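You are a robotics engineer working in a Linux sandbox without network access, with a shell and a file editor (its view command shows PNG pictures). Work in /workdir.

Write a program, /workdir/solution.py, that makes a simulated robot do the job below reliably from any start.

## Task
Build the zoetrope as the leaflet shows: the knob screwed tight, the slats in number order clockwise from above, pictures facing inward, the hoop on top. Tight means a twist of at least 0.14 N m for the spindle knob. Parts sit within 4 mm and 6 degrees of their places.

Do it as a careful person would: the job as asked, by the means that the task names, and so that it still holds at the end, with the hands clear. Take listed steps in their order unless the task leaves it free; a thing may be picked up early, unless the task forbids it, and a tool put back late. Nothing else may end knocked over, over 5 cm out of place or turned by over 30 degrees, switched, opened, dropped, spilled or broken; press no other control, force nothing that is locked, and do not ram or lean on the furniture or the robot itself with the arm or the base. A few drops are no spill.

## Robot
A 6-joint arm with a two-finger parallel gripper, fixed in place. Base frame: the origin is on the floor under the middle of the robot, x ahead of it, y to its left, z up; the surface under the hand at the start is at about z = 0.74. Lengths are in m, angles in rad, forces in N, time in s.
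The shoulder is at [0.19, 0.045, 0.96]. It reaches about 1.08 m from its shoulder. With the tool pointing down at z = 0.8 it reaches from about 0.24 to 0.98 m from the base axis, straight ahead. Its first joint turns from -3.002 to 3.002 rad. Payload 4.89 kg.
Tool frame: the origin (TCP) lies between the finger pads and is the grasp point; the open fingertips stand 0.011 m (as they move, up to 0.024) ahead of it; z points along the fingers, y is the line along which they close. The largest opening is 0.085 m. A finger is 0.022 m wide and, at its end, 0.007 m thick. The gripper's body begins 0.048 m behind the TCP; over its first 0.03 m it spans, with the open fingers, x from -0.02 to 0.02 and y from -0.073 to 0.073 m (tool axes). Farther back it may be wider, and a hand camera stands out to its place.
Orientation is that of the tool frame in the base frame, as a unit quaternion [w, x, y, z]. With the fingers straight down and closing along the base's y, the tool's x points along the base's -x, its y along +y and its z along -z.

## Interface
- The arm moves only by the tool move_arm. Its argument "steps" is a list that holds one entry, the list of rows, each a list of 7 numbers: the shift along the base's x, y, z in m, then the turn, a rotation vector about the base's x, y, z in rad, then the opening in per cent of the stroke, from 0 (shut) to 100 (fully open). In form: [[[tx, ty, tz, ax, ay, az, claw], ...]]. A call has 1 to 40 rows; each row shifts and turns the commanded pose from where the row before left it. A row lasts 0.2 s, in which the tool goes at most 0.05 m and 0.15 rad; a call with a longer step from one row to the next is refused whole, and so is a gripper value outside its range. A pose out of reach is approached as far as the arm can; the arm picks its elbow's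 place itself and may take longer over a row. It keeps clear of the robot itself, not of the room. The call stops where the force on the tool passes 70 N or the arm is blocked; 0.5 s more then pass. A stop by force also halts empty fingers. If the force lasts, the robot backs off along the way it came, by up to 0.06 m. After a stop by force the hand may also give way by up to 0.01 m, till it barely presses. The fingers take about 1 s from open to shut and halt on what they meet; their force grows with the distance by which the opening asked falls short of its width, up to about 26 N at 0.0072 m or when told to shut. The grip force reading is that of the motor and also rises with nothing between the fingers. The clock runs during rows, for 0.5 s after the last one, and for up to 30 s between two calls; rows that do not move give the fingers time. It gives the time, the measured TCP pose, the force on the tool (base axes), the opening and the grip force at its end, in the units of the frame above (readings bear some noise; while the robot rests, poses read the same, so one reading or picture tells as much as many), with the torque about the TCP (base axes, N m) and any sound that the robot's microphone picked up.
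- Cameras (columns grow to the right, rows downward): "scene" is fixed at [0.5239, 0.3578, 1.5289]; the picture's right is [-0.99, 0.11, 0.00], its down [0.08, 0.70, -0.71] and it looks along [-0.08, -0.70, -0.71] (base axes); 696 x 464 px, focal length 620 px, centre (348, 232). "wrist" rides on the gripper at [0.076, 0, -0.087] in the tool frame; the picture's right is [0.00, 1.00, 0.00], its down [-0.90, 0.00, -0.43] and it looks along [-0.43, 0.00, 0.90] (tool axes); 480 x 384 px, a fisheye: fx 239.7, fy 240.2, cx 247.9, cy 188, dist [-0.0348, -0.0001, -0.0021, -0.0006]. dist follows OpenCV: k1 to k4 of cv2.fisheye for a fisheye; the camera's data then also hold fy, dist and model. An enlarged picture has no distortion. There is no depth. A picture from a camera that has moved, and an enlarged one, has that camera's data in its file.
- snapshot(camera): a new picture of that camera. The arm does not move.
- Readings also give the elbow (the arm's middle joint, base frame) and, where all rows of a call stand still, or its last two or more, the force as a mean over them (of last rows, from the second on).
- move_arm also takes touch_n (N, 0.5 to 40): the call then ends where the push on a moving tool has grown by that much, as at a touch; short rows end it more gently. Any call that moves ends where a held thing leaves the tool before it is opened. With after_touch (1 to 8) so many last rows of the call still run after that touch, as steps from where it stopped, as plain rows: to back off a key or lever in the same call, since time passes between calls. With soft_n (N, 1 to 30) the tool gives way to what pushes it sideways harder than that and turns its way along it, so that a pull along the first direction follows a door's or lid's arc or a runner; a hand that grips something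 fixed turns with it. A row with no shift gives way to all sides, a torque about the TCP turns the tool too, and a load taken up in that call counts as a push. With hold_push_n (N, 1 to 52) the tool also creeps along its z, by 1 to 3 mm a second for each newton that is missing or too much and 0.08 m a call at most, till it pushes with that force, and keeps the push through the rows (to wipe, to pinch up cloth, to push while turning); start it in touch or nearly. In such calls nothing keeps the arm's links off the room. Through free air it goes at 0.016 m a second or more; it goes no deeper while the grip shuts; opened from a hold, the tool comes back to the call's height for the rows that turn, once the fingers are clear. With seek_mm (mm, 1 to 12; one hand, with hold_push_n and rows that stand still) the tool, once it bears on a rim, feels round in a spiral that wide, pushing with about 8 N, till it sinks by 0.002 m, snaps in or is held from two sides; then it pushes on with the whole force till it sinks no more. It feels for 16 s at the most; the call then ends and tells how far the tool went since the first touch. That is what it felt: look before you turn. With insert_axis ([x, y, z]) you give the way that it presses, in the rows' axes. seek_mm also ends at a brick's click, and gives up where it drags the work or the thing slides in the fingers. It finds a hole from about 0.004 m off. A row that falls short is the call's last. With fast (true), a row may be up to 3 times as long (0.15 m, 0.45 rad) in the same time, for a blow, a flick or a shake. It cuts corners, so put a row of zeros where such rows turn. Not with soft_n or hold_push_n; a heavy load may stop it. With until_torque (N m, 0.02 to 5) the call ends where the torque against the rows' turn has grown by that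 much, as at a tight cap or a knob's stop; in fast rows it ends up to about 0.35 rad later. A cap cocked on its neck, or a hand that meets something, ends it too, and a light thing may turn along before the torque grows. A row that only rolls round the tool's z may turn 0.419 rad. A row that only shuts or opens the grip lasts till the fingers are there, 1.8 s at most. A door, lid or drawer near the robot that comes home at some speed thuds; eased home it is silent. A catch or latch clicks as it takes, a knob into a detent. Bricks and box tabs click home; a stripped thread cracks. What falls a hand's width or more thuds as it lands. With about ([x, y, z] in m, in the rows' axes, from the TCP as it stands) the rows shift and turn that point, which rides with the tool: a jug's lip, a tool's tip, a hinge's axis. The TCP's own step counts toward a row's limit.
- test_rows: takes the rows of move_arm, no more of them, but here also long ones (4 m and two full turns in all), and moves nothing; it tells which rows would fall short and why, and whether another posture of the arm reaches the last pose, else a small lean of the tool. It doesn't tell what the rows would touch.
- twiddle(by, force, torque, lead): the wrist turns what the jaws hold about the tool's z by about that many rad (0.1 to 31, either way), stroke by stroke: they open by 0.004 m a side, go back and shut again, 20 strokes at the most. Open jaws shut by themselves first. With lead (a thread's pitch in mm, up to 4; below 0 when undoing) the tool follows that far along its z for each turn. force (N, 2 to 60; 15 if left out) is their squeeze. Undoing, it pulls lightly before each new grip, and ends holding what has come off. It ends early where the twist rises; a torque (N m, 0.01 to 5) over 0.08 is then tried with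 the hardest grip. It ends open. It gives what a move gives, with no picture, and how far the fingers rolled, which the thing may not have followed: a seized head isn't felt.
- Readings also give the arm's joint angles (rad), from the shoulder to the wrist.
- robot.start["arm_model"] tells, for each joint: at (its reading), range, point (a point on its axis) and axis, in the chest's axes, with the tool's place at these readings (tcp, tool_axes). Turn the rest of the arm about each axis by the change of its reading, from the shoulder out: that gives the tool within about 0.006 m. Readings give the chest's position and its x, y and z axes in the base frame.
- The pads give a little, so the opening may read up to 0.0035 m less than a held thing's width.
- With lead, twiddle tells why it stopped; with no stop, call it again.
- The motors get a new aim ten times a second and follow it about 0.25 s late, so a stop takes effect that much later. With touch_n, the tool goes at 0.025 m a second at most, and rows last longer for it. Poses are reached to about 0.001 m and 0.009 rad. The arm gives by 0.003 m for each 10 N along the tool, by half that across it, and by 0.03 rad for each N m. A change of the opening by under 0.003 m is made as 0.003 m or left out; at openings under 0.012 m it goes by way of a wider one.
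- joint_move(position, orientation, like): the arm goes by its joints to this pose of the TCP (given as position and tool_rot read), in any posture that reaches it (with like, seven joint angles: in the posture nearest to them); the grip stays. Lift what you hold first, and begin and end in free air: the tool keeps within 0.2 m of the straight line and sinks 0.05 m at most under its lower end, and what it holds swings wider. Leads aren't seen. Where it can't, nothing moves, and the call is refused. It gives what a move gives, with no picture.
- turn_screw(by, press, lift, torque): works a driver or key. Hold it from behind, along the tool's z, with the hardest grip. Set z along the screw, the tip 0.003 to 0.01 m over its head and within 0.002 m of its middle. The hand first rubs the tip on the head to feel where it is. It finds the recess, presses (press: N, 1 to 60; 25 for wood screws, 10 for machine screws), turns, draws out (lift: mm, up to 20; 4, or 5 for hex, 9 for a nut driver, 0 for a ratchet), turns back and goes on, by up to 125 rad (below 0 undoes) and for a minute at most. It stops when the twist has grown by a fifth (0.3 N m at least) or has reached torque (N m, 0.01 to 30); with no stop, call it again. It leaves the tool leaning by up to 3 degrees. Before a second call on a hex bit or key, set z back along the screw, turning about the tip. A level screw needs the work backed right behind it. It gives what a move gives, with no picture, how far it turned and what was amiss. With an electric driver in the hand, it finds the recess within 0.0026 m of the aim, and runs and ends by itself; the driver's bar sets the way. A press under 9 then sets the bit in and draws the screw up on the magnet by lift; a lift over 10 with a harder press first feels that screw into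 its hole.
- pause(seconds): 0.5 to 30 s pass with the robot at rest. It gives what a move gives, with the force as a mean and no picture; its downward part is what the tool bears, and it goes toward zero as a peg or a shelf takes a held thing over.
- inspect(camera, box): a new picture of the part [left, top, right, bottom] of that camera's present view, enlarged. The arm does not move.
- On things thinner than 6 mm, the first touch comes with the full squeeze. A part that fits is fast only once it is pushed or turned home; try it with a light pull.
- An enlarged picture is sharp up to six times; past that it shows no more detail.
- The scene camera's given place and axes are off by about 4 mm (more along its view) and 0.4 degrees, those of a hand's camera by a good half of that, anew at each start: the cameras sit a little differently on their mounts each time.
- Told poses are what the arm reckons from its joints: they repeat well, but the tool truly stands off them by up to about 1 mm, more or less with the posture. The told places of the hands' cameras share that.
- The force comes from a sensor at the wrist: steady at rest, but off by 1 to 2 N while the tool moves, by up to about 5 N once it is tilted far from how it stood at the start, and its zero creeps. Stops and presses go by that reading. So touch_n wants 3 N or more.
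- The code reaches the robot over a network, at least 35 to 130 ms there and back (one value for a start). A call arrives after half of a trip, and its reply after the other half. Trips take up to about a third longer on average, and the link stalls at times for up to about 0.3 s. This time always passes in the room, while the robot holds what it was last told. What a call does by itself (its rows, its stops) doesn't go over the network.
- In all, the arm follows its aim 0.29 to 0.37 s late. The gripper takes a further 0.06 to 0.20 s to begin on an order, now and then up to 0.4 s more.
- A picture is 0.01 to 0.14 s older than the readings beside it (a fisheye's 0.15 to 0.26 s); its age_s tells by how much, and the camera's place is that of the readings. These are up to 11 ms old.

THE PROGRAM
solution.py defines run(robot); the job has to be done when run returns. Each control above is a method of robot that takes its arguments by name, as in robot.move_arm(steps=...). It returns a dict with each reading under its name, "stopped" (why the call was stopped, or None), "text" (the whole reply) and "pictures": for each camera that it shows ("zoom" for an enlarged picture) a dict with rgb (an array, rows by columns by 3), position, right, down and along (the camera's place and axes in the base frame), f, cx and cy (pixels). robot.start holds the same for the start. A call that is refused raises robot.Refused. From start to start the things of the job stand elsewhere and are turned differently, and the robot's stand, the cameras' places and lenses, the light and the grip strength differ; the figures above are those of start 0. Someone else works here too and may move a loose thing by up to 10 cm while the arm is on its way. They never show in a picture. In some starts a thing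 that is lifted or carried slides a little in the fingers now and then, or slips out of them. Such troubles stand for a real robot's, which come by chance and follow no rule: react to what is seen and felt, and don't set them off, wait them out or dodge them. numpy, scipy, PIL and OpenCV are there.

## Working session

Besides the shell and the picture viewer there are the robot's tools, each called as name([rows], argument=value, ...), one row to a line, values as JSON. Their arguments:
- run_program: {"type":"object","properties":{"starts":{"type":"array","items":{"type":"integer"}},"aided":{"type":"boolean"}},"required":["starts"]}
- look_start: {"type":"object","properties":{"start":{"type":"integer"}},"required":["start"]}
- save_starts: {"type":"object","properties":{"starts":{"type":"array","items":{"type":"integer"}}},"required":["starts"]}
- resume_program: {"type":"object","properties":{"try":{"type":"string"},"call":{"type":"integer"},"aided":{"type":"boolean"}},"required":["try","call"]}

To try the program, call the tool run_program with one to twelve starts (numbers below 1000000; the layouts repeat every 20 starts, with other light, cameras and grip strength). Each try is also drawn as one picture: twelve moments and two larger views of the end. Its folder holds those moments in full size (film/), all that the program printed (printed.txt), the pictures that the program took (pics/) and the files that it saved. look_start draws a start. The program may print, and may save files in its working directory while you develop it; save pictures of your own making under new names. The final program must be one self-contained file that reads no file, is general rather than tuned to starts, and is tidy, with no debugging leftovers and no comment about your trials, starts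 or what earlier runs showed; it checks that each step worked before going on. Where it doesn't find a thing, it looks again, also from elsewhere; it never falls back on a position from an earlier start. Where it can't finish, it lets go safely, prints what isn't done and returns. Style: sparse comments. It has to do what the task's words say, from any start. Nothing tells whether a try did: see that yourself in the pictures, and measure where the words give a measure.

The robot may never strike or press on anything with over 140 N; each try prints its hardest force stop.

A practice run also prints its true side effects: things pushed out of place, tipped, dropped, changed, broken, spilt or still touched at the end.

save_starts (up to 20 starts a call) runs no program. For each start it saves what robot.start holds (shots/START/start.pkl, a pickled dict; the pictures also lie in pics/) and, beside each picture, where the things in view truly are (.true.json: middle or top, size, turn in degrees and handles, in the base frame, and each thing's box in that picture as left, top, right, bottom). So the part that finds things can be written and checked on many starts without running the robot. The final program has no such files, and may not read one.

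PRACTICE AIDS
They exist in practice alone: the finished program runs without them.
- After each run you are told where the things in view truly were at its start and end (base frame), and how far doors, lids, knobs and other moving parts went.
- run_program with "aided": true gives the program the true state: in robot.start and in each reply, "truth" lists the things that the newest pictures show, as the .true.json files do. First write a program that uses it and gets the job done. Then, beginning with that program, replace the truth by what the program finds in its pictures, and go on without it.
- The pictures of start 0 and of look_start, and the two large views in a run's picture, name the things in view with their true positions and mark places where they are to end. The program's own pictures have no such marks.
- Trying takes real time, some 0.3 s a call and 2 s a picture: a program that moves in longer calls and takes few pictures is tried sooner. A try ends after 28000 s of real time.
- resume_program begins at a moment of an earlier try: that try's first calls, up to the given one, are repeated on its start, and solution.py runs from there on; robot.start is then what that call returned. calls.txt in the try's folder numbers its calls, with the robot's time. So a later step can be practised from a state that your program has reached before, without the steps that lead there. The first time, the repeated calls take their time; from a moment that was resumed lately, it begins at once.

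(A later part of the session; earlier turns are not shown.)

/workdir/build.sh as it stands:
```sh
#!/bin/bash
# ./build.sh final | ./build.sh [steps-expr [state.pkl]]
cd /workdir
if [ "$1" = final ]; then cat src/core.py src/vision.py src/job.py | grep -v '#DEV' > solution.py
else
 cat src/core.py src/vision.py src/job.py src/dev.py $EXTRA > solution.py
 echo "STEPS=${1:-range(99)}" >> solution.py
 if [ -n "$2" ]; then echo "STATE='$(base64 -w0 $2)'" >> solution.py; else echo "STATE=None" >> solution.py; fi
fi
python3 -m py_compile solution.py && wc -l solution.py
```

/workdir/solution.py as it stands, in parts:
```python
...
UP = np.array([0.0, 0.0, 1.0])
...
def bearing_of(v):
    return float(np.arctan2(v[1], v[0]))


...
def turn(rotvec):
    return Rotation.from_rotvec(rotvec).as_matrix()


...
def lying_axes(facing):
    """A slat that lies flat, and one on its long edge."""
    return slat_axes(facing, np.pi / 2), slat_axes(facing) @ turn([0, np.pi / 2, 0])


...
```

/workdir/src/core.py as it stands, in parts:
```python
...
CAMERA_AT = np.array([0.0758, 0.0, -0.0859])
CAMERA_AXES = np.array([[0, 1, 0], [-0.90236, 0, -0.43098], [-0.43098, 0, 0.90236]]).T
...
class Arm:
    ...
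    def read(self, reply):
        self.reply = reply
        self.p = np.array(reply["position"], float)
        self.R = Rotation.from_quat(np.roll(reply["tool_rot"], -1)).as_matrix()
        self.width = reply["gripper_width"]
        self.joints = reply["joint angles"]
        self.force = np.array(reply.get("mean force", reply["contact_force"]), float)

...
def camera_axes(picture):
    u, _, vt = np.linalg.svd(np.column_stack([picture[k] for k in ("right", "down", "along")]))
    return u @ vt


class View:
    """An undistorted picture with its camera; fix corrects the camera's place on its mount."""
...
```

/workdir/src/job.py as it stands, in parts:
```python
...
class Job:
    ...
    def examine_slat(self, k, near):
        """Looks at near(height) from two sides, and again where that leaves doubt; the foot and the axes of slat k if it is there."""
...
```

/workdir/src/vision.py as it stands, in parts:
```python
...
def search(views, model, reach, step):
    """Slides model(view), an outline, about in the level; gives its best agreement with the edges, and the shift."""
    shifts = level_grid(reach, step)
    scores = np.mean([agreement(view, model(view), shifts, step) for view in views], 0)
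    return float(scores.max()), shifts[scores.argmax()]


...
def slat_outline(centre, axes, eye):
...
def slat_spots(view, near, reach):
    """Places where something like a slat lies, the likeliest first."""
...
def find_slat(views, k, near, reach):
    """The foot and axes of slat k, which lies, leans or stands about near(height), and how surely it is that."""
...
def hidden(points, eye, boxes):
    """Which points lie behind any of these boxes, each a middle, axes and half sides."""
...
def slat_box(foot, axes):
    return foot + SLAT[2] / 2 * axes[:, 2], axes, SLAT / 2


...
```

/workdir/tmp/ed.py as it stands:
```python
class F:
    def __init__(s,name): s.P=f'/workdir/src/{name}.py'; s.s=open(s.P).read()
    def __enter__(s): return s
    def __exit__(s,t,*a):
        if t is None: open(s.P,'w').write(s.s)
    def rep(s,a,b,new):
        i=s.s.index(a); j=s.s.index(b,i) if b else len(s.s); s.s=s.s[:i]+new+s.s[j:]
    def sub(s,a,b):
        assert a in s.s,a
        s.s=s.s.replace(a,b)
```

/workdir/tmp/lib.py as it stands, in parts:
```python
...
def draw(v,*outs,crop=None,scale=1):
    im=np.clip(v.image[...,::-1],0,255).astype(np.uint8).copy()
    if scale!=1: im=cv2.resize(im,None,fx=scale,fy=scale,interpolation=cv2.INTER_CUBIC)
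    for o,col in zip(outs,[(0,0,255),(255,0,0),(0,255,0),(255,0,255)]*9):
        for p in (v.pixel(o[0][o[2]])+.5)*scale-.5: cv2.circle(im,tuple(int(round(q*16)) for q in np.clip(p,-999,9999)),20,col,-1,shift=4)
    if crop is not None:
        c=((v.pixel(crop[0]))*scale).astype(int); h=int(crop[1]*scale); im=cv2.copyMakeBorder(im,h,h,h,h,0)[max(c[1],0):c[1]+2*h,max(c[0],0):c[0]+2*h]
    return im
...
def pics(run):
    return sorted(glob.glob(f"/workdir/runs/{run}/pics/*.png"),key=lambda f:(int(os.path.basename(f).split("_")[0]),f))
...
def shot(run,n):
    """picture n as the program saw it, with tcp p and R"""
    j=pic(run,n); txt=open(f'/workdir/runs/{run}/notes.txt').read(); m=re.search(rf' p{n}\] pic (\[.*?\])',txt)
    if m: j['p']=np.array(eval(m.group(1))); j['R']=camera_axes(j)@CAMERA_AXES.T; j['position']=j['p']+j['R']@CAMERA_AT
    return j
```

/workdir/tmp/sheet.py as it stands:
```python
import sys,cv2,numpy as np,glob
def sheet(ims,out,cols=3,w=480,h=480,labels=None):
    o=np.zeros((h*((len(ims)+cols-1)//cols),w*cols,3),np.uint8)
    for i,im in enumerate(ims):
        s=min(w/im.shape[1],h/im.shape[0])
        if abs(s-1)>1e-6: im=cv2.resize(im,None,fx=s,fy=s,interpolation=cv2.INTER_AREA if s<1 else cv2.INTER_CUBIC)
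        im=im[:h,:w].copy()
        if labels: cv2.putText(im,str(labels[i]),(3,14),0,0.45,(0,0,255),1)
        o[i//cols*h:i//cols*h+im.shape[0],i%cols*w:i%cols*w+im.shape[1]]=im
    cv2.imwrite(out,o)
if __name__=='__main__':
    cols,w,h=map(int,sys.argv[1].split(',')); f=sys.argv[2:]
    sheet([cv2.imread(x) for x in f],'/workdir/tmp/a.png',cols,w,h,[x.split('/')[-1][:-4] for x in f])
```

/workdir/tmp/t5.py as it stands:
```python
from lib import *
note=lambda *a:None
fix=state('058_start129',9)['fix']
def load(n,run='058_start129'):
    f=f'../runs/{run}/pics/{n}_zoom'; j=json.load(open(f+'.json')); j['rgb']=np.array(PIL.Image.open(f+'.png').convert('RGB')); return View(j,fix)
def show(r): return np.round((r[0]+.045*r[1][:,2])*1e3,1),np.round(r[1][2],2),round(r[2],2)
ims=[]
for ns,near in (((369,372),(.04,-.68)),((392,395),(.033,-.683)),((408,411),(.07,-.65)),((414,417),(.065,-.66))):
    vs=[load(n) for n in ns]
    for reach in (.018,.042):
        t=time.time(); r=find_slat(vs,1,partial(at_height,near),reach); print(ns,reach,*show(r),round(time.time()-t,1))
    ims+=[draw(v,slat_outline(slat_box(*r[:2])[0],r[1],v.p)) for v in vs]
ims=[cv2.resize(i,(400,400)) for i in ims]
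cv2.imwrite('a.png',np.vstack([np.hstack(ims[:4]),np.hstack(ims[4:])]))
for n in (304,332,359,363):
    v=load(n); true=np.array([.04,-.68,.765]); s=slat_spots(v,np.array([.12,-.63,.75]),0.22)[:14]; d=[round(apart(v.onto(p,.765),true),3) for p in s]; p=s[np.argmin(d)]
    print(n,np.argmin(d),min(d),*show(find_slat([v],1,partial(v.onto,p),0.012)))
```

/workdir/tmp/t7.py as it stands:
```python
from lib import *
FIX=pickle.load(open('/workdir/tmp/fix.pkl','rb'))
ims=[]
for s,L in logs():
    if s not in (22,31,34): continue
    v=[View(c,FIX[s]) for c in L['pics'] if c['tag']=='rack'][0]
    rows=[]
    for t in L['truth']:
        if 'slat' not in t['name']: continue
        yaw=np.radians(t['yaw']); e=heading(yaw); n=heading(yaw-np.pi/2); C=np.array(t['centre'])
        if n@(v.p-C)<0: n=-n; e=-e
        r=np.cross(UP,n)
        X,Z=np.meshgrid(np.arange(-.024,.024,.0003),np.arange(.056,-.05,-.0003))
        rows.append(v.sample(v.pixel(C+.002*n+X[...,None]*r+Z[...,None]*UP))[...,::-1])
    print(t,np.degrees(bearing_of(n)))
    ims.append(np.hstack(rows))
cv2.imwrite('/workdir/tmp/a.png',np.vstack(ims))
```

View /workdir/tmp/a.png

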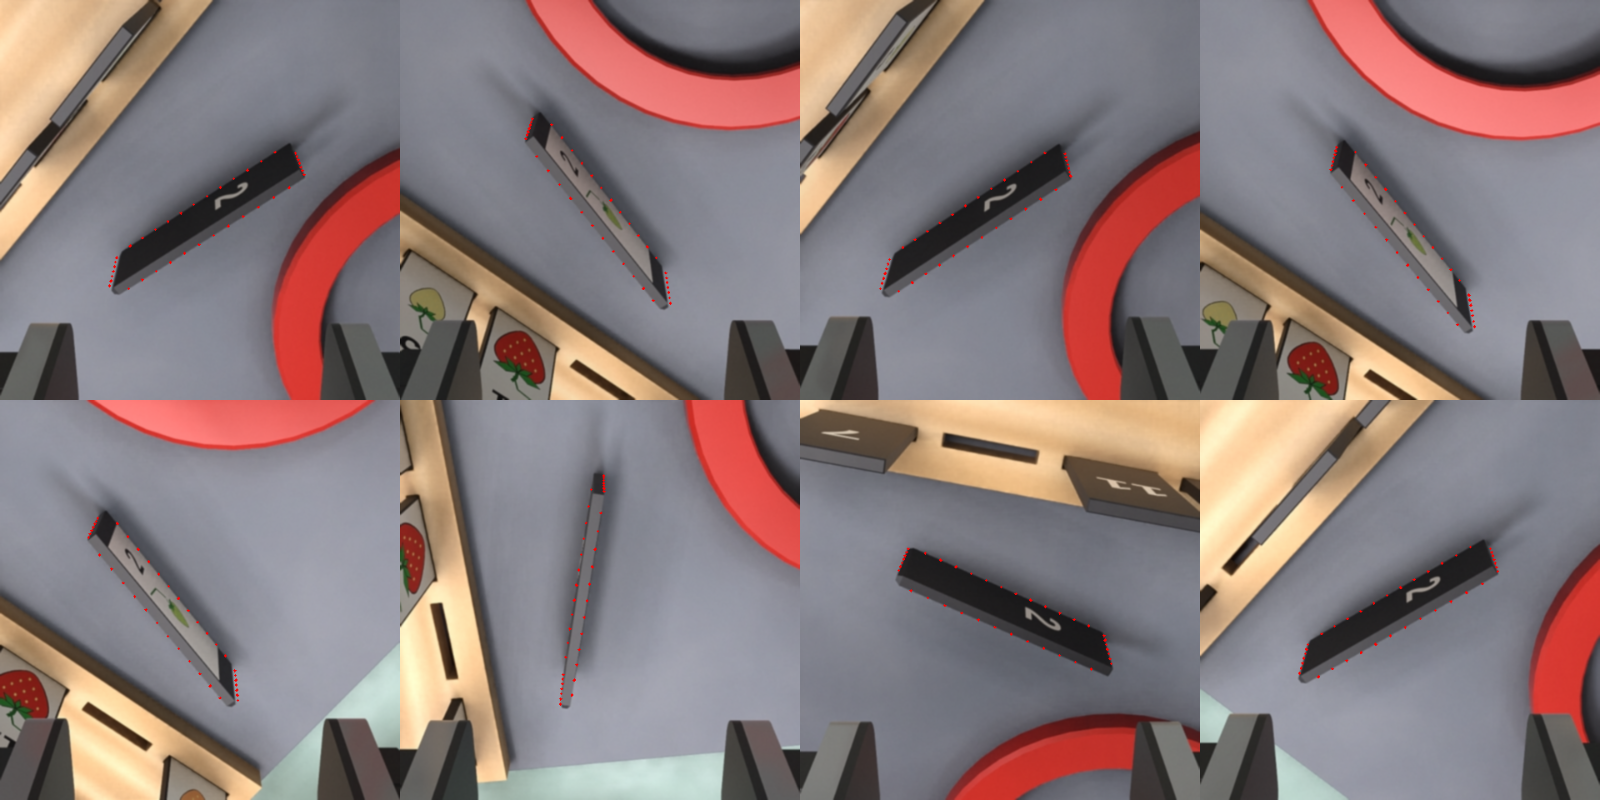

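```bash
cd /workdir/tmp; cat > e.py <<'E'
from ed import F
with F('job') as f:
    f.sub('''            for spot in slat_spots(view, middle, 0.22)[:12]:
                foot, axes, sure = find_slat([view], k, partial(view.onto, spot), 0.012)
                found = sure > 0.42 and self.examine_slat(k, partial(view.onto, slat_box(foot, axes)[0]))
''','''            fits = [find_slat([view], k, partial(view.onto, spot), 0.012) for spot in slat_spots(view, middle, 0.22)[:10]]
            for foot, axes, sure in sorted(fits, key=lambda f: -f[2])[:2]:
                found = sure > 0.29 and self.examine_slat(k, partial(view.onto, slat_box(foot, axes)[0]))
''')
E
python3 e.py; cat > t6.py <<'E'
from lib import *
note=lambda *a:None
for run in sys.argv[1:]:
    sts=sorted(glob.glob(f'../runs/{run}/state*.pkl')); fix=pickle.load(open(sts[-1],'rb'))['fix']; k=None
    for l in open(f'../runs/{run}/notes.txt'):
        m=re.search(r'== slat (\d+)',l)
        if m: k=int(m.group(1))-1
        m=re.search(r' p(\d+)\] loose \[(.*?)\] \[(.*?)\] (\S+)',l)
        if m and float(m.group(4))>.35:
            n=int(m.group(1)); c=np.array(m.group(2).split(),float); a=np.array(m.group(3).split(),float)
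            vs=[View(shot(run,i),fix) for i in (n-1,n)]
            r=find_slat(vs,k,partial(at_height,c+[.005,-.004,0]),.018)
            print(run,n,k+1,'z',c[2],'old',a.round(2),m.group(4),'| new',np.round((slat_box(*r[:2])[0]-c)*1e3,1),r[1][2].round(2),round(r[2],2),flush=True)
E
(python3 t6.py 052_start129 036_start84 > o1.txt 2>&1 & python3 t6.py 029_start43 042_start129 > o2.txt 2>&1; wait); cat o1.txt o2.txt | cut -c1-150
```

```text
052_start129 7 1 z 0.7426 old [ 0.03 -1.   -0.01] 0.71 | new [ 16.4  10.2 126. ] [ 0.04 -0.46  0.88] 0.11
052_start129 9 1 z 0.7505 old [-0.   -1.    0.01] 0.83 | new [ 2.6 -1.4 31.2] [ 0.07 -0.46  0.89] 0.1
052_start129 18 2 z 0.7433 old [-0.  1.  0.] 0.72 | new [-2.   3.5 63.7] [ 0.2  -0.65  0.74] 0.08
052_start129 20 2 z 0.7511 old [-0.    1.    0.01] 0.73 | new [28.6  6.2 -9.1] [-0.  1. -0.] 0.46
052_start129 110 5 z 0.7857 old [-0.01 -0.04  1.  ] 0.62 | new [10.3 -0.6 35.2] [-0.17  0.98 -0.12] 0.12
052_start129 140 1 z 0.7506 old [-0.01 -1.    0.01] 0.83 | new [18.1  1.8 31.6] [-0.03  0.58  0.82] 0.09
036_start84 2 2 z 0.7622 old [ 0.07 -0.96 -0.26] 0.49 | new [ 7.6  5.9 24.5] [-0.03  0.44  0.9 ] 0.14
036_start84 4 2 z 0.7491 old [-0.01 -1.   -0.  ] 0.87 | new [ 3.9 12.6 37. ] [ 0.12  0.04 -0.99] 0.03
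036_start84 10 3 z 0.7647 old [ 1.   -0.01 -0.  ] 0.55 | new [-10.1 -20.7  38.5] [ 0.11 -0.44 -0.89] 0.14
036_start84 12 3 z 0.7497 old [0.04 1.   0.  ] 0.84 | new [25.3 -1.4 39.3] [-0.1   0.4   0.91] 0.08
Traceback (most recent call last):
  File "/workdir/tmp/t6.py", line 12, in <module>
    r=find_slat(vs,k,partial(at_height,c+[.005,-.004,0]),.018)
  File "/workdir/src/vision.py", line 487, in find_slat
    first = best_of(poses, near, reach, 0.003, 10)
  File "/workdir/src/vision.py", line 482, in best_of
    return max((fit_loose_slat(views, k, centre, axes, give) for _, centre, axes in guesses[:tries]), key=lambda f: f[2])
  File "/workdir/src/vision.py", line 482, in <genexpr>
    return max((fit_loose_slat(views, k, centre, axes, give) for _, centre, axes in guesses[:tries]), key=lambda f: f[2])
                ~~~~~~~~~~~~~~^^^^^^^^^^^^^^^^^^^^^^^^^^^^^^
  File "/workdir/src/vision.py", line 470, in fit_loose_slat
    return max(found, key=lambda f: f[2])
ValueError: The truth value of an array with more than one element is ambiguous. Use a.any() or a.all()
```

```bash
cd /workdir/tmp; cat > t6.py <<'E'
from lib import *
note=lambda *a:None
for run in sys.argv[1:]:
    sts=sorted(glob.glob(f'../runs/{run}/state*.pkl')); fix=pickle.load(open(sts[-1],'rb'))['fix']; k=None
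    txt=open(f'../runs/{run}/notes.txt').read()
    js=[(f,json.load(open(f[:-4]+'.json'))) for f in pics(run) if 'zoom' in f]
    tcp=np.array([j['position']-camera_axes(j)@CAMERA_AXES.T@CAMERA_AT for f,j in js])
    P=np.array([eval(m) for m in re.findall(r'\] pic (\[.*?\])',txt)])
    off=max(range(-len(P),len(js)),key=lambda o:sum(0<=i+o<len(js) and np.linalg.norm(P[i]-tcp[i+o])<.004 for i in range(len(P))))
    def get(n):
        f,j=js[n-1+off]; j=dict(j,rgb=np.array(PIL.Image.open(f).convert('RGB'))); j['position']=P[n-1]+camera_axes(j)@CAMERA_AXES.T@CAMERA_AT; return View(j,fix)
    for l in txt.splitlines():
        m=re.search(r'== slat (\d+)',l)
        if m: k=int(m.group(1))-1
        m=re.search(r' p(\d+)\] loose \[(.*?)\] \[(.*?)\] (\S+)',l)
        if m and k is not None and float(m.group(4))>.35:
            n=int(m.group(1)); c=np.array(m.group(2).split(),float); a=np.array(m.group(3).split(),float)
            if n-2+off<0 or n-1+off>=len(js): continue
            r=find_slat([get(n-1),get(n)],k,partial(at_height,c+[.005,-.004,0]),.018)
            print(run,n,k+1,'z',c[2],'old',a.round(2),m.group(4),'| new',np.round((slat_box(*r[:2])[0]-c)*1e3,1),r[1][2].round(2),round(r[2],2),flush=True)
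E
(python3 t6.py 052_start129 036_start84 028_start43 034_start84 > o1.txt 2>&1 & python3 t6.py 029_start43 042_start129 050_start129 > o2.txt 2>&1; wait); cat o1.txt o2.txt | cut -c1-150
```

```text
052_start129 7 1 z 0.7426 old [ 0.03 -1.   -0.01] 0.71 | new [ 0.  -0.1 -0.1] [ 0.   -1.   -0.01] 0.71
052_start129 9 1 z 0.7505 old [-0.   -1.    0.01] 0.83 | new [ 0.1 -0.1 -0.1] [ 0.   -1.    0.01] 0.81
052_start129 18 2 z 0.7433 old [-0.  1.  0.] 0.72 | new [ 0.1  0.  -0.4] [-0.  1.  0.] 0.74
052_start129 20 2 z 0.7511 old [-0.    1.    0.01] 0.73 | new [-0.1 -0.1 -0.4] [-0.    1.    0.01] 0.8
052_start129 110 5 z 0.7857 old [-0.01 -0.04  1.  ] 0.62 | new [ 0.  0. -0.] [-0.01 -0.04  1.  ] 0.6
052_start129 140 1 z 0.7506 old [-0.01 -1.    0.01] 0.83 | new [ 0. -0.  0.] [-0.01 -1.    0.01] 0.83
036_start84 2 2 z 0.7622 old [ 0.07 -0.96 -0.26] 0.49 | new [-0.1 -0.1  0.1] [ 0.08 -0.96 -0.26] 0.49
036_start84 4 2 z 0.7491 old [-0.01 -1.   -0.  ] 0.87 | new [-0.  0.  0.] [-0.01 -1.   -0.01] 0.87
036_start84 10 3 z 0.7647 old [ 1.   -0.01 -0.  ] 0.55 | new [ 0.  -0.1  0.1] [ 1.   -0.01 -0.  ] 0.58
036_start84 12 3 z 0.7497 old [0.04 1.   0.  ] 0.84 | new [0. 0. 0.] [0.01 1.   0.  ] 0.84
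034_start84 2 2 z 0.7622 old [ 0.07 -0.96 -0.26] 0.49 | new [-0.1 -0.1  0.1] [ 0.08 -0.96 -0.26] 0.49
034_start84 5 2 z 0.7488 old [-0.03 -1.   -0.  ] 0.82 | new [0.1 0.  0.5] [-0.01 -1.    0.  ] 0.8
034_start84 13 2 z 0.7647 old [-1. -0. -0.] 0.62 | new [ 0.  -0.   0.1] [-1. -0. -0.] 0.62
034_start84 30 2 z 0.7644 old [-1. -0. -0.] 0.63 | new [0.1 0.  0.2] [-1. -0. -0.] 0.62
042_start129 43 1 z 0.7471 old [-0.07 -1.    0.01] 0.61 | new [ 0.7 -0.1 -2.6] [-0.04 -1.    0.02] 0.71
042_start129 46 1 z 0.7423 old [ 0.01 -1.    0.02] 0.86 | new [-0.6  0.5  1.7] [ 0.01 -1.    0.03] 0.77
042_start129 49 1 z 0.7424 old [ 0.01 -1.    0.02] 0.84 | new [-0.7  0.5  2.2] [-0.02 -1.    0.02] 0.78
042_start129 52 1 z 0.7458 old [-0.04 -1.    0.02] 0.63 | new [-0.2  0.2  2.2] [-0.12 -0.99  0.04] 0.71
042_start129 55 1 z 0.7439 old [ 0.   -1.    0.03] 0.64 | new [-0.4  0.1  3.2] [-0.16 -0.99  0.02] 0.71
042_start129 66 2 z 0.7465 old [-0.27 -0.96  0.01] 0.45 | new [-1.1  0.6 -4.5] [ 0.   -1.    0.01] 0.35
042_start129 72 2 z 0.7461 old [-0.26 -0.96  0.01] 0.44 | new [-3.4 -3.5 -4.2] [ 0.   -1.   -0.01] 0.31
042_start129 79 2 z 0.7418 old [-0.01 -1.    0.  ] 0.71 | new [ 0.1 -0.1  0.1] [-0.   -1.   -0.01] 0.36
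Traceback (most recent call last):
  File "/workdir/tmp/t6.py", line 4, in <module>
    sts=sorted(glob.glob(f'../runs/{run}/state*.pkl')); fix=pickle.load(open(sts[-1],'rb'))['fix']; k=None
                                                                             ~~~^^^^
IndexError: list index out of range
```

```bash
cd /workdir/tmp; python3 - <<'E'
s=open('t6.py').read()
s=s.replace("note=lambda *a:None","note=lambda *a:None\nnew=find_slat\no=open('src_bak10/vision.py').read(); exec(o[o.index('def find_slat('):o.index('def hidden(')]); old=find_slat; ims=[]")
s=s.replace("            r=find_slat([get(n-1),get(n)],k,partial(at_height,c+[.005,-.004,0]),.018)\n            print(","            if n not in (46,52,66,79): continue\n            vs=[get(n-1),get(n)]\n            for fs in (old,new):\n              r=max((fs(vs,k,partial(at_height,c+[.005,-.004,0]),q) for q in (.018,.042)),key=lambda f:f[2])\n              if fs is new: ims+=[cv2.resize(draw(v,slat_outline(slat_box(*r[:2])[0],r[1],v.p)),(400,400)) for v in vs]\n              print(")
s+="cv2.imwrite('a.png',np.vstack([np.hstack(ims[:4]),np.hstack(ims[4:])]))\n"
open('t7.py','w').write(s)
E
python3 t7.py 042_start129
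```

```text
042_start129 46 1 z 0.7423 old [ 0.01 -1.    0.02] 0.86 | new [-0.5  0.5  1.7] [ 0.01 -1.    0.03] 0.77
042_start129 46 1 z 0.7423 old [ 0.01 -1.    0.02] 0.86 | new [-0.5  0.5  1.6] [ 0.01 -1.    0.03] 0.77
042_start129 52 1 z 0.7458 old [-0.04 -1.    0.02] 0.63 | new [-0.3  0.2  2.2] [-0.12 -0.99  0.04] 0.71
042_start129 52 1 z 0.7458 old [-0.04 -1.    0.02] 0.63 | new [-0.2  0.2  2.2] [-0.12 -0.99  0.04] 0.71
042_start129 66 2 z 0.7465 old [-0.27 -0.96  0.01] 0.45 | new [-1.6 -0.2 -3. ] [ 0.18 -0.97  0.14] 0.33
042_start129 66 2 z 0.7465 old [-0.27 -0.96  0.01] 0.45 | new [-1.1  0.6 -4.5] [ 0.   -1.    0.01] 0.35
042_start129 79 2 z 0.7418 old [-0.01 -1.    0.  ] 0.71 | new [ 0.2 -0.1 -0.2] [-0.01 -1.   -0.01] 0.36
042_start129 79 2 z 0.7418 old [-0.01 -1.    0.  ] 0.71 | new [ 0.1 -0.1  0.1] [-0.   -1.   -0.01] 0.36
```

View /workdir/tmp/a.png

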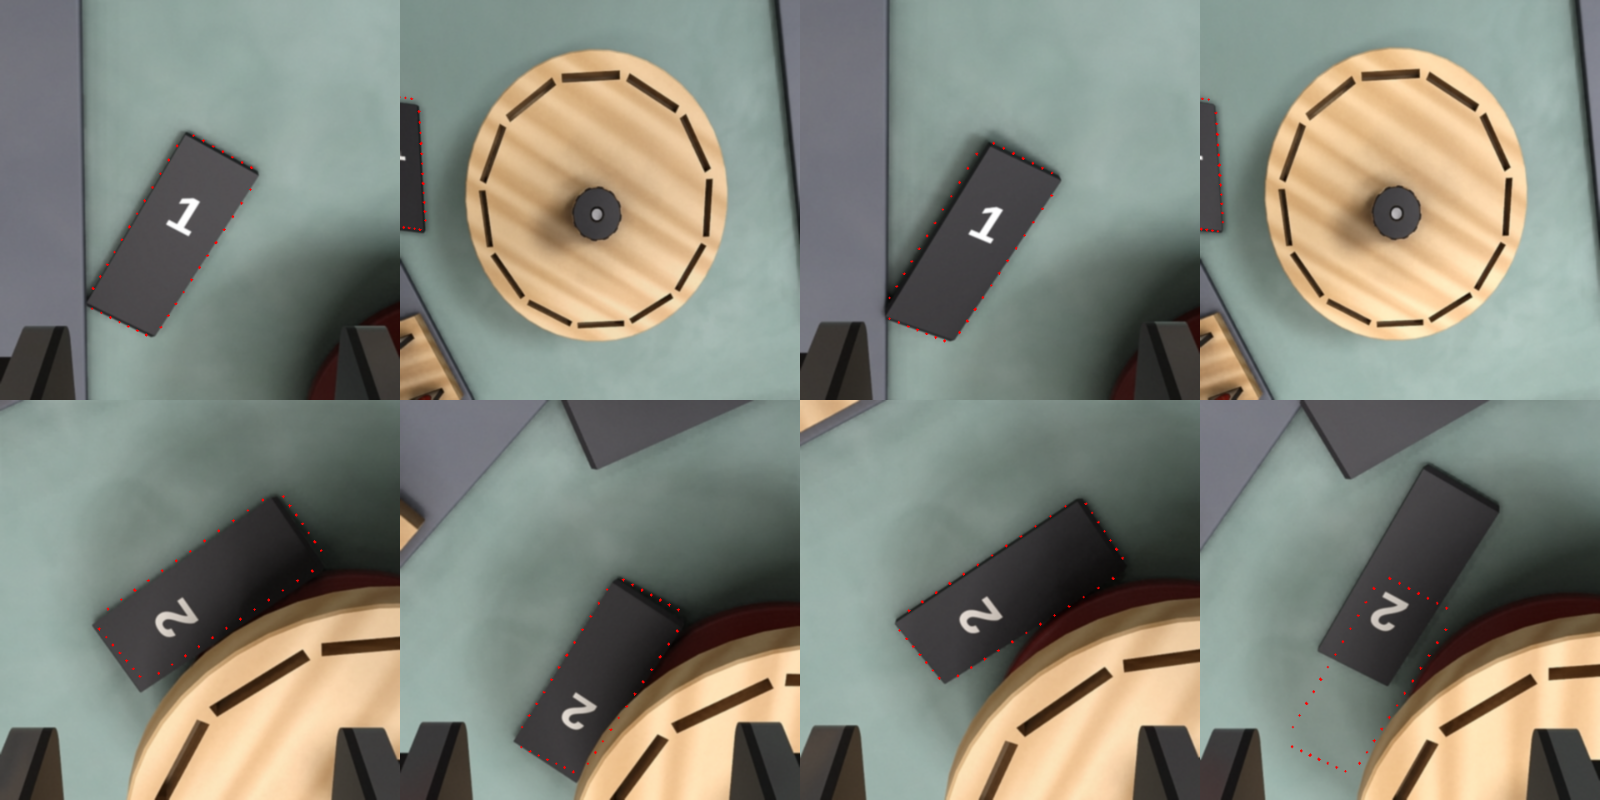

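```bash
cd /workdir/tmp; cat > e.py <<'E'
from ed import F
with F('vision') as f:
    f.sub('''    poses = [axes for d in np.arange(-2, 3) * 0.04 for axes in lying_axes(bearing_of(first[1][:, 2]) + d)]
''','''    lying = [lying_axes(bearing_of(first[1][:, 2]) + d) for d in np.arange(-2, 3) * 0.04]
    poses = [axes for flat, edgeways in lying for axes in (flat, edgeways, flat @ turn(0.25 * UP), flat @ turn(-0.25 * UP))]
''')
    f.sub('0.009, 0.0002, 6)','0.009, 0.0002, 8)')
E
python3 e.py; (python3 t7.py 042_start129 | sed -n '5,6p'; python3 t5.py) > o1.txt & python3 t6.py 052_start129 036_start84 > o2.txt; wait; cat o1.txt o2.txt; cd ..; ./build.sh final; python3 - <<'E'
import ast,re
s=open('/workdir/solution.py').read(); t=ast.parse(s)
names=set()
for n in ast.walk(t):
    if isinstance(n,(ast.FunctionDef,ast.ClassDef)): names.add(n.name)
    if isinstance(n,ast.Name) and isinstance(n.ctx,ast.Store) and n.id.isupper(): names.add(n.id)
    if isinstance(n,(ast.Import,ast.ImportFrom)): names|={(a.asname or a.name) for a in n.names}
print([n for n in names if len(re.findall(r'\b'+re.escape(n)+r'\b',s))<2]); print('note(' in s, 'NO_TWIDDLE' in s)
E
cp solution.py tmp/final_v3.py
```

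```text
042_start129 66 2 z 0.7465 old [-0.27 -0.96  0.01] 0.45 | new [-1.6 -0.2 -3. ] [ 0.18 -0.97  0.14] 0.33
042_start129 66 2 z 0.7465 old [-0.27 -0.96  0.01] 0.45 | new [-1.8 -0.  -0.4] [-0.25 -0.97 -0.  ] 0.36
(369, 372) 0.018 [  34.1 -686.2  765.8] [ 1.    0.01 -0.  ] 0.58 2.8
(369, 372) 0.042 [  34.1 -686.2  765.8] [ 1.    0.01 -0.  ] 0.59 2.8
(392, 395) 0.018 [  42.6 -679.6  765.5] [ 1.    0.01 -0.  ] 0.61 3.0
(392, 395) 0.042 [  42.6 -679.7  765.5] [ 1.    0.01 -0.  ] 0.61 3.1
(408, 411) 0.018 [  97.5 -667.6  790.1] [0.33 0.41 0.85] 0.12 2.8
(408, 411) 0.042 [  67.  -661.5  765.4] [ 1.  0. -0.] 0.54 3.0
(414, 417) 0.018 [  66.4 -661.   763.8] [1.   0.   0.02] 0.83 2.8
(414, 417) 0.042 [  66.4 -660.9  763.8] [1.   0.   0.02] 0.83 3.2
304 1 0.004 [  31.9 -691.1  757. ] [1. 0. 0.] 0.3
332 0 0.01 [  32.7 -684.4  765. ] [ 1.    0.01 -0.  ] 0.36
359 1 0.004 [  32.2 -691.3  757. ] [1. 0. 0.] 0.28
363 2 0.009 [  31.4 -684.8  757. ] [ 1. -0.  0.] 0.87
052_start129 7 1 z 0.7426 old [ 0.03 -1.   -0.01] 0.71 | new [ 0.  -0.1 -0.1] [ 0.   -1.   -0.01] 0.71
052_start129 9 1 z 0.7505 old [-0.   -1.    0.01] 0.83 | new [ 0.1 -0.1 -0.2] [ 0.   -1.    0.01] 0.8
052_start129 18 2 z 0.7433 old [-0.  1.  0.] 0.72 | new [ 0.1  0.  -0.4] [-0.  1.  0.] 0.74
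052_start129 20 2 z 0.7511 old [-0.    1.    0.01] 0.73 | new [-0.1 -0.1 -0.4] [-0.    1.    0.01] 0.8
052_start129 110 5 z 0.7857 old [-0.01 -0.04  1.  ] 0.62 | new [ 0.  0. -0.] [-0.01 -0.04  1.  ] 0.6
052_start129 140 1 z 0.7506 old [-0.01 -1.    0.01] 0.83 | new [ 0. -0.  0.] [-0.01 -1.    0.01] 0.83
036_start84 2 2 z 0.7622 old [ 0.07 -0.96 -0.26] 0.49 | new [-0.1 -0.1  0.1] [ 0.08 -0.96 -0.26] 0.49
036_start84 4 2 z 0.7491 old [-0.01 -1.   -0.  ] 0.87 | new [-0.  0.  0.] [-0.01 -1.   -0.01] 0.87
036_start84 10 3 z 0.7647 old [ 1.   -0.01 -0.  ] 0.55 | new [ 0.  -0.1  0.1] [ 1.   -0.01 -0.  ] 0.58
036_start84 12 3 z 0.7497 old [0.04 1.   0.  ] 0.84 | new [0. 0. 0.] [0.01 1.   0.  ] 0.84
1904 solution.py
['run']
False False
```

run_program(starts=[87,88,93,98])

```text
start 87: the program ran to its end; ended at 880 s after 553 calls; force stops 0; side effects: none; picture: runs/059_start87/film.png
truly, at the start (base frame, m): wooden column middle [0.395, -0.306, 0.763], turned 62.0 degrees; brass collar middle [0.623, -0.312, 0.752], turned -99.0 degrees; ball bearing middle [0.656, -0.363, 0.75], turned 54.0 degrees; drum floor middle [0.516, -0.195, 0.762], turned 101.0 degrees; brass collar middle [0.464, -0.4, 0.75], turned 142.0 degrees; picture slat middle [0.226, -0.763, 0.793], turned -137.0 degrees; picture slat middle [0.221, -0.692, 0.793], turned -137.0 degrees; picture slat middle [0.16, -0.824, 0.793], turned -137.0 degrees; picture slat middle [0.09, -0.815, 0.793], turned -137.0 degrees; picture slat middle [0.156, -0.753, 0.793], turned -137.0 degrees; picture slat middle [0.193, -0.793, 0.793], turned -137.0 degrees; picture slat middle [0.254, -0.661, 0.793], turned -137.0 degrees; picture slat middle [0.259, -0.732, 0.793], turned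 -137.0 degrees; picture slat middle [0.123, -0.784, 0.793], turned -137.0 degrees; picture slat middle [0.128, -0.855, 0.793], turned -137.0 degrees; picture slat middle [0.188, -0.722, 0.793], turned -137.0 degrees
truly, at the end (base frame, m): brass collar middle [0.332, -0.481, 0.838], turned -173.0 degrees; drum floor middle [0.332, -0.481, 0.819], turned 16.0 degrees; picture slat middle [0.261, -0.502, 0.854], turned 106.0 degrees; picture slat middle [0.26, -0.463, 0.854], turned 76.0 degrees; picture slat middle [0.278, -0.43, 0.854], turned 46.0 degrees; picture slat middle [0.311, -0.41, 0.854], turned 16.0 degrees; picture slat middle [0.349, -0.409, 0.854], turned -14.0 degrees; picture slat middle [0.383, -0.428, 0.854], turned -44.0 degrees; picture slat middle [0.403, -0.46, 0.854], turned -73.0 degrees; picture slat middle [0.404, -0.498, 0.854], turned -103.0 degrees; picture slat middle [0.385, -0.532, 0.854], turned -134.0 degrees; picture slat middle [0.353, -0.552, 0.854], turned -164.0 degrees; picture slat middle [0.314, -0.553, 0.854], turned 167.0 degrees; picture slat middle [0.281, -0.534, 0.854], turned 137.0 degrees; top hoop middle [0.331, -0.481, 0.898], turned 111.0 degrees; spindle knob middle [0.331, -0.481, 0.851], turned 143.0 degrees
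Trouble with the lower collar: the fingers did not close on it as they should
The zoetrope is built.

start 88: the program ran to its end; ended at 771 s after 509 calls; force stops 0; side effects: none; picture: runs/059_start88/film.png
truly, at the start (base frame, m): wooden column middle [0.43, -0.283, 0.763], turned 19.0 degrees; brass collar middle [0.687, -0.156, 0.752], turned -34.0 degrees; ball bearing middle [0.678, -0.239, 0.752], turned 23.0 degrees; drum floor middle [0.53, -0.109, 0.762], turned -57.0 degrees; brass collar middle [0.49, -0.33, 0.752], turned -19.0 degrees; picture slat middle [0.216, -0.696, 0.793], turned -137.0 degrees; picture slat middle [0.211, -0.625, 0.793], turned -137.0 degrees; picture slat middle [0.151, -0.757, 0.793], turned -137.0 degrees; picture slat middle [0.08, -0.748, 0.793], turned -137.0 degrees; picture slat middle [0.146, -0.687, 0.793], turned -137.0 degrees; picture slat middle [0.183, -0.727, 0.793], turned -137.0 degrees; picture slat middle [0.244, -0.594, 0.793], turned -137.0 degrees; picture slat middle [0.249, -0.665, 0.793], turned -137.0 degrees; picture slat middle [0.113, -0.717, 0.793], turned -137.0 degrees; picture slat middle [0.118, -0.788, 0.793], turned -137.0 degrees; picture slat middle [0.178, -0.656, 0.793], turned -137.0 degrees
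truly, at the end (base frame, m): brass collar middle [0.333, -0.41, 0.838], turned -127.0 degrees; drum floor middle [0.333, -0.41, 0.819], turned -163.0 degrees; picture slat middle [0.262, -0.43, 0.854], turned 107.0 degrees; picture slat middle [0.261, -0.392, 0.854], turned 77.0 degrees; picture slat middle [0.279, -0.358, 0.854], turned 46.0 degrees; picture slat middle [0.312, -0.338, 0.854], turned 16.0 degrees; picture slat middle [0.35, -0.338, 0.854], turned -14.0 degrees; picture slat middle [0.384, -0.356, 0.854], turned -44.0 degrees; picture slat middle [0.404, -0.389, 0.854], turned -74.0 degrees; picture slat middle [0.405, -0.427, 0.854], turned -103.0 degrees; picture slat middle [0.386, -0.461, 0.854], turned -133.0 degrees; picture slat middle [0.354, -0.482, 0.854], turned -163.0 degrees; picture slat middle [0.315, -0.482, 0.854], turned 167.0 degrees; picture slat middle [0.281, -0.464, 0.854], turned 137.0 degrees; top hoop middle [0.333, -0.411, 0.898], turned 11.0 degrees; spindle knob middle [0.332, -0.41, 0.851], turned -138.0 degrees
The zoetrope is built.

start 93: the program ran to its end; ended at 2383 s after 3573 calls; force stops 0; side effects: none; picture: runs/059_start93/film.png
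truly, at the start (base frame, m): wooden column middle [0.811, -0.356, 0.755], turned -165.0 degrees; brass collar middle [0.718, -0.152, 0.752], turned 114.0 degrees; ball bearing middle [0.672, -0.269, 0.752], turned -136.0 degrees; drum floor middle [0.562, -0.201, 0.762], turned 133.0 degrees; brass collar middle [0.383, -0.272, 0.744], turned 173.0 degrees; picture slat middle [0.288, -0.69, 0.793], turned -134.0 degrees; picture slat middle [0.28, -0.619, 0.793], turned -134.0 degrees; picture slat middle [0.225, -0.754, 0.793], turned -134.0 degrees; picture slat middle [0.154, -0.748, 0.793], turned -134.0 degrees; picture slat middle [0.217, -0.683, 0.793], turned -134.0 degrees; picture slat middle [0.256, -0.722, 0.793], turned -134.0 degrees; picture slat middle [0.312, -0.587, 0.793], turned -134.0 degrees; picture slat middle [0.319, -0.657, 0.793], turned -134.0 degrees; picture slat middle [0.186, -0.715, 0.793], turned -134.0 degrees; picture slat middle [0.194, -0.786, 0.793], turned -134.0 degrees; picture slat middle [0.249, -0.651, 0.793], turned -134.0 degrees
truly, at the end (base frame, m): brass collar middle [0.402, -0.41, 0.838], turned 42.0 degrees; drum floor middle [0.401, -0.41, 0.819], turned 62.0 degrees; picture slat middle [0.328, -0.412, 0.854], turned 92.0 degrees; picture slat middle [0.335, -0.374, 0.854], turned 62.0 degrees; picture slat middle [0.363, -0.347, 0.854], turned 32.0 degrees; picture slat middle [0.399, -0.335, 0.854], turned 2.0 degrees; picture slat middle [0.437, -0.344, 0.854], turned -28.0 degrees; picture slat middle [0.466, -0.37, 0.854], turned -58.0 degrees; picture slat middle [0.202, -0.403, 0.75], turned -39.0 degrees; picture slat middle [0.467, -0.444, 0.854], turned -118.0 degrees; picture slat middle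 [0.439, -0.471, 0.854], turned -148.0 degrees; picture slat middle [0.404, -0.483, 0.854], turned -178.0 degrees; picture slat middle [0.367, -0.475, 0.854], turned 152.0 degrees; picture slat middle [0.337, -0.449, 0.854], turned 122.0 degrees; top hoop middle [0.059, -0.472, 0.755], turned -138.0 degrees; spindle knob middle [0.402, -0.41, 0.851], turned -122.0 degrees
Trouble with slat 5: stopped in row 8: the held thing left the tool; the commanded pose is now the measured one
Trouble with slat 7: the arm cannot face the rack
Trouble with slat 7: the arm cannot face the rack
Trouble with slat 7: it cannot be stood up
Trouble with slat 7: it cannot be stood up
Trouble with slat 8: the arm cannot face the rack
Trouble with slat 8: the arm cannot face the rack
Trouble with slat 8: the arm cannot face the rack
Trouble with slat 7: it cannot be stood up
Trouble with slat 7: it cannot be stood up
Trouble with slat 7: it cannot be stood up
Trouble with slat 7: it cannot be stood up
Trouble with the full round of slats: its place in the rack is not clear
Trouble with the full round of slats: its place in the rack is not clear
Trouble with the full round of slats: its place in the rack is not clear
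Trouble with the full round of slats: its place in the rack is not clear
Trouble with the full round of slats: its place in the rack is not clear
Trouble with the full round of slats: its place in the rack is not clear
Not done: the full round of slats, the hoop

start 98: the program ran to its end; ended at 817 s after 537 calls; force stops 0; side effects: none; picture: runs/059_start98/film.png
truly, at the start (base frame, m): wooden column middle [0.318, -0.237, 0.755], turned 42.0 degrees; brass collar middle [0.717, -0.233, 0.752], turned -139.0 degrees; ball bearing middle [0.709, -0.364, 0.744], turned 21.0 degrees; drum floor middle [0.567, -0.18, 0.762], turned -123.0 degrees; brass collar middle [0.437, -0.261, 0.752], turned 75.0 degrees; picture slat middle [0.25, -0.721, 0.793], turned -135.0 degrees; picture slat middle [0.243, -0.65, 0.793], turned -135.0 degrees; picture slat middle [0.187, -0.784, 0.793], turned -135.0 degrees; picture slat middle [0.116, -0.777, 0.793], turned -135.0 degrees; picture slat middle [0.18, -0.714, 0.793], turned -135.0 degrees; picture slat middle [0.218, -0.753, 0.793], turned -135.0 degrees; picture slat middle [0.275, -0.618, 0.793], turned -135.0 degrees; picture slat middle [0.282, -0.689, 0.793], turned -135.0 degrees; picture slat middle [0.148, -0.745, 0.793], turned -135.0 degrees; picture slat middle [0.155, -0.816, 0.793], turned -135.0 degrees; picture slat middle [0.211, -0.682, 0.793], turned -135.0 degrees
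truly, at the end (base frame, m): drum floor middle [0.368, -0.445, 0.819], turned 165.0 degrees; brass collar middle [0.368, -0.446, 0.838], turned -10.0 degrees; picture slat middle [0.298, -0.464, 0.854], turned 105.0 degrees; picture slat middle [0.298, -0.426, 0.854], turned 75.0 degrees; picture slat middle [0.316, -0.393, 0.854], turned 45.0 degrees; picture slat middle [0.349, -0.375, 0.854], turned 15.0 degrees; picture slat middle [0.387, -0.373, 0.854], turned -15.0 degrees; picture slat middle [0.42, -0.393, 0.854], turned -45.0 degrees; picture slat middle [0.44, -0.426, 0.854], turned -75.0 degrees; picture slat middle [0.441, -0.464, 0.854], turned -105.0 degrees; picture slat middle [0.421, -0.497, 0.854], turned -134.0 degrees; picture slat middle [0.388, -0.516, 0.854], turned -164.0 degrees; picture slat middle [0.349, -0.516, 0.854], turned 165.0 degrees; picture slat middle [0.316, -0.497, 0.854], turned 136.0 degrees; top hoop middle [0.368, -0.447, 0.898], turned -2.0 degrees; spindle knob middle [0.368, -0.445, 0.851], turned -71.0 degrees
Trouble with the upper collar: the fingers did not close on it as they should
The zoetrope is built.
```

```bash
cd /workdir; R=runs/059_start93; ls $R $R/pics | tr '\n' ' ' | cut -c1-2500; echo; wc -l $R/calls.txt; sed -n 1,5p $R/calls.txt | cut -c1-250; grep -n "stopped\|left the tool" $R/calls.txt | grep -v "touch" | head -20 | cut -c1-250
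```

```text
runs/059_start93: calls.txt film film.png pics printed.txt solution.py  runs/059_start93/pics: 000_scene.json 000_scene.png 000_wrist.json 000_wrist.png 001_scene.json 001_scene.png 004_zoom.json 004_zoom.png 008_zoom.json 008_zoom.png 011_zoom.json 011_zoom.png 015_zoom.json 015_zoom.png 018_zoom.json 018_zoom.png 021_zoom.json 021_zoom.png 023_zoom.json 023_zoom.png 025_zoom.json 025_zoom.png 028_zoom.json 028_zoom.png 032_zoom.json 032_zoom.png 035_zoom.json 035_zoom.png 038_zoom.json 038_zoom.png 051_zoom.json 051_zoom.png 064_zoom.json 064_zoom.png 067_zoom.json 067_zoom.png 070_zoom.json 070_zoom.png 083_zoom.json 083_zoom.png 093_zoom.json 093_zoom.png 097_zoom.json 097_zoom.png 099_zoom.json 099_zoom.png 1076_zoom.json 1076_zoom.png 1079_zoom.json 1079_zoom.png 1090_zoom.json 1090_zoom.png 1093_zoom.json 1093_zoom.png 1096_zoom.json 1096_zoom.png 1099_zoom.json 1099_zoom.png 112_zoom.json 112_zoom.png 122_zoom.json 122_zoom.png 1258_zoom.json 1258_zoom.png 125_zoom.json 125_zoom.png 1261_zoom.json 1261_zoom.png 1273_zoom.json 1273_zoom.png 1276_zoom.json 1276_zoom.png 1279_zoom.json 1279_zoom.png 1282_zoom.json 1282_zoom.png 135_zoom.json 135_zoom.png 1438_zoom.json 1438_zoom.png 1441_zoom.json 1441_zoom.png 1445_zoom.json 1445_zoom.png 1471_zoom.json 1471_zoom.png 1474_zoom.json 1474_zoom.png 1477_zoom.json 1477_zoom.png 149_zoom.json 149_zoom.png 1503_zoom.json 1503_zoom.png 1506_zoom.json 1506_zoom.png 1509_zoom.json 1509_zoom.png 1535_zoom.json 1535_zoom.png 1538_zoom.json 1538_zoom.png 153_zoom.json 153_zoom.png 1541_zoom.json 1541_zoom.png 1544_zoom.json 1544_zoom.png 1556_zoom.json 1556_zoom.png 155_zoom.json 155_zoom.png 1564_zoom.json 1564_zoom.png 1567_zoom.json 1567_zoom.png 1579_zoom.json 1579_zoom.png 1586_zoom.json 1586_zoom.png 1589_zoom.json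 1589_zoom.png 1601_zoom.json 1601_zoom.png 1609_zoom.json 1609_zoom.png 1612_zoom.json 1612_zoom.png 1624_zoom.json 1624_zoom.png 1635_zoom.json 1635_zoom.png 1638_zoom.json 1638_zoom.png 1650_zoom.json 1650_zoom.png 1657_zoom.json 1657_zoom.png 1660_zoom.json 1660_zoom.png 1664_zoom.json 1664_zoom.png 167_zoom.json 167_zoom.png 1735_zoom.json 1735_zoom.png 1738_zoom.json 1738_zoom.png 1749_zoom.json 1749_zoom.png 1752_zoom.json 1752_zoom.png 1755_zoom.json 1755_zoom.png 1759_zoom.json 1759_zoom.png 179_zoom.json 179_zoom.png 1832_zoom.json 1832_zoom.png 1835_zoom.json 1835_zoom.png 183_zoom.json 183_zoom.png 1846_zoom.json 1846_zoom.png 1849_zoom.json 1849_zoom.png 1852_zoom.json 1852_zoom.png 

3573 runs/059_start93/calls.txt
1 0.1 s snapshot
2 0.8 s test_rows
3 3.3 s move_arm
4 3.4 s inspect
5 3.5 s test_rows
```

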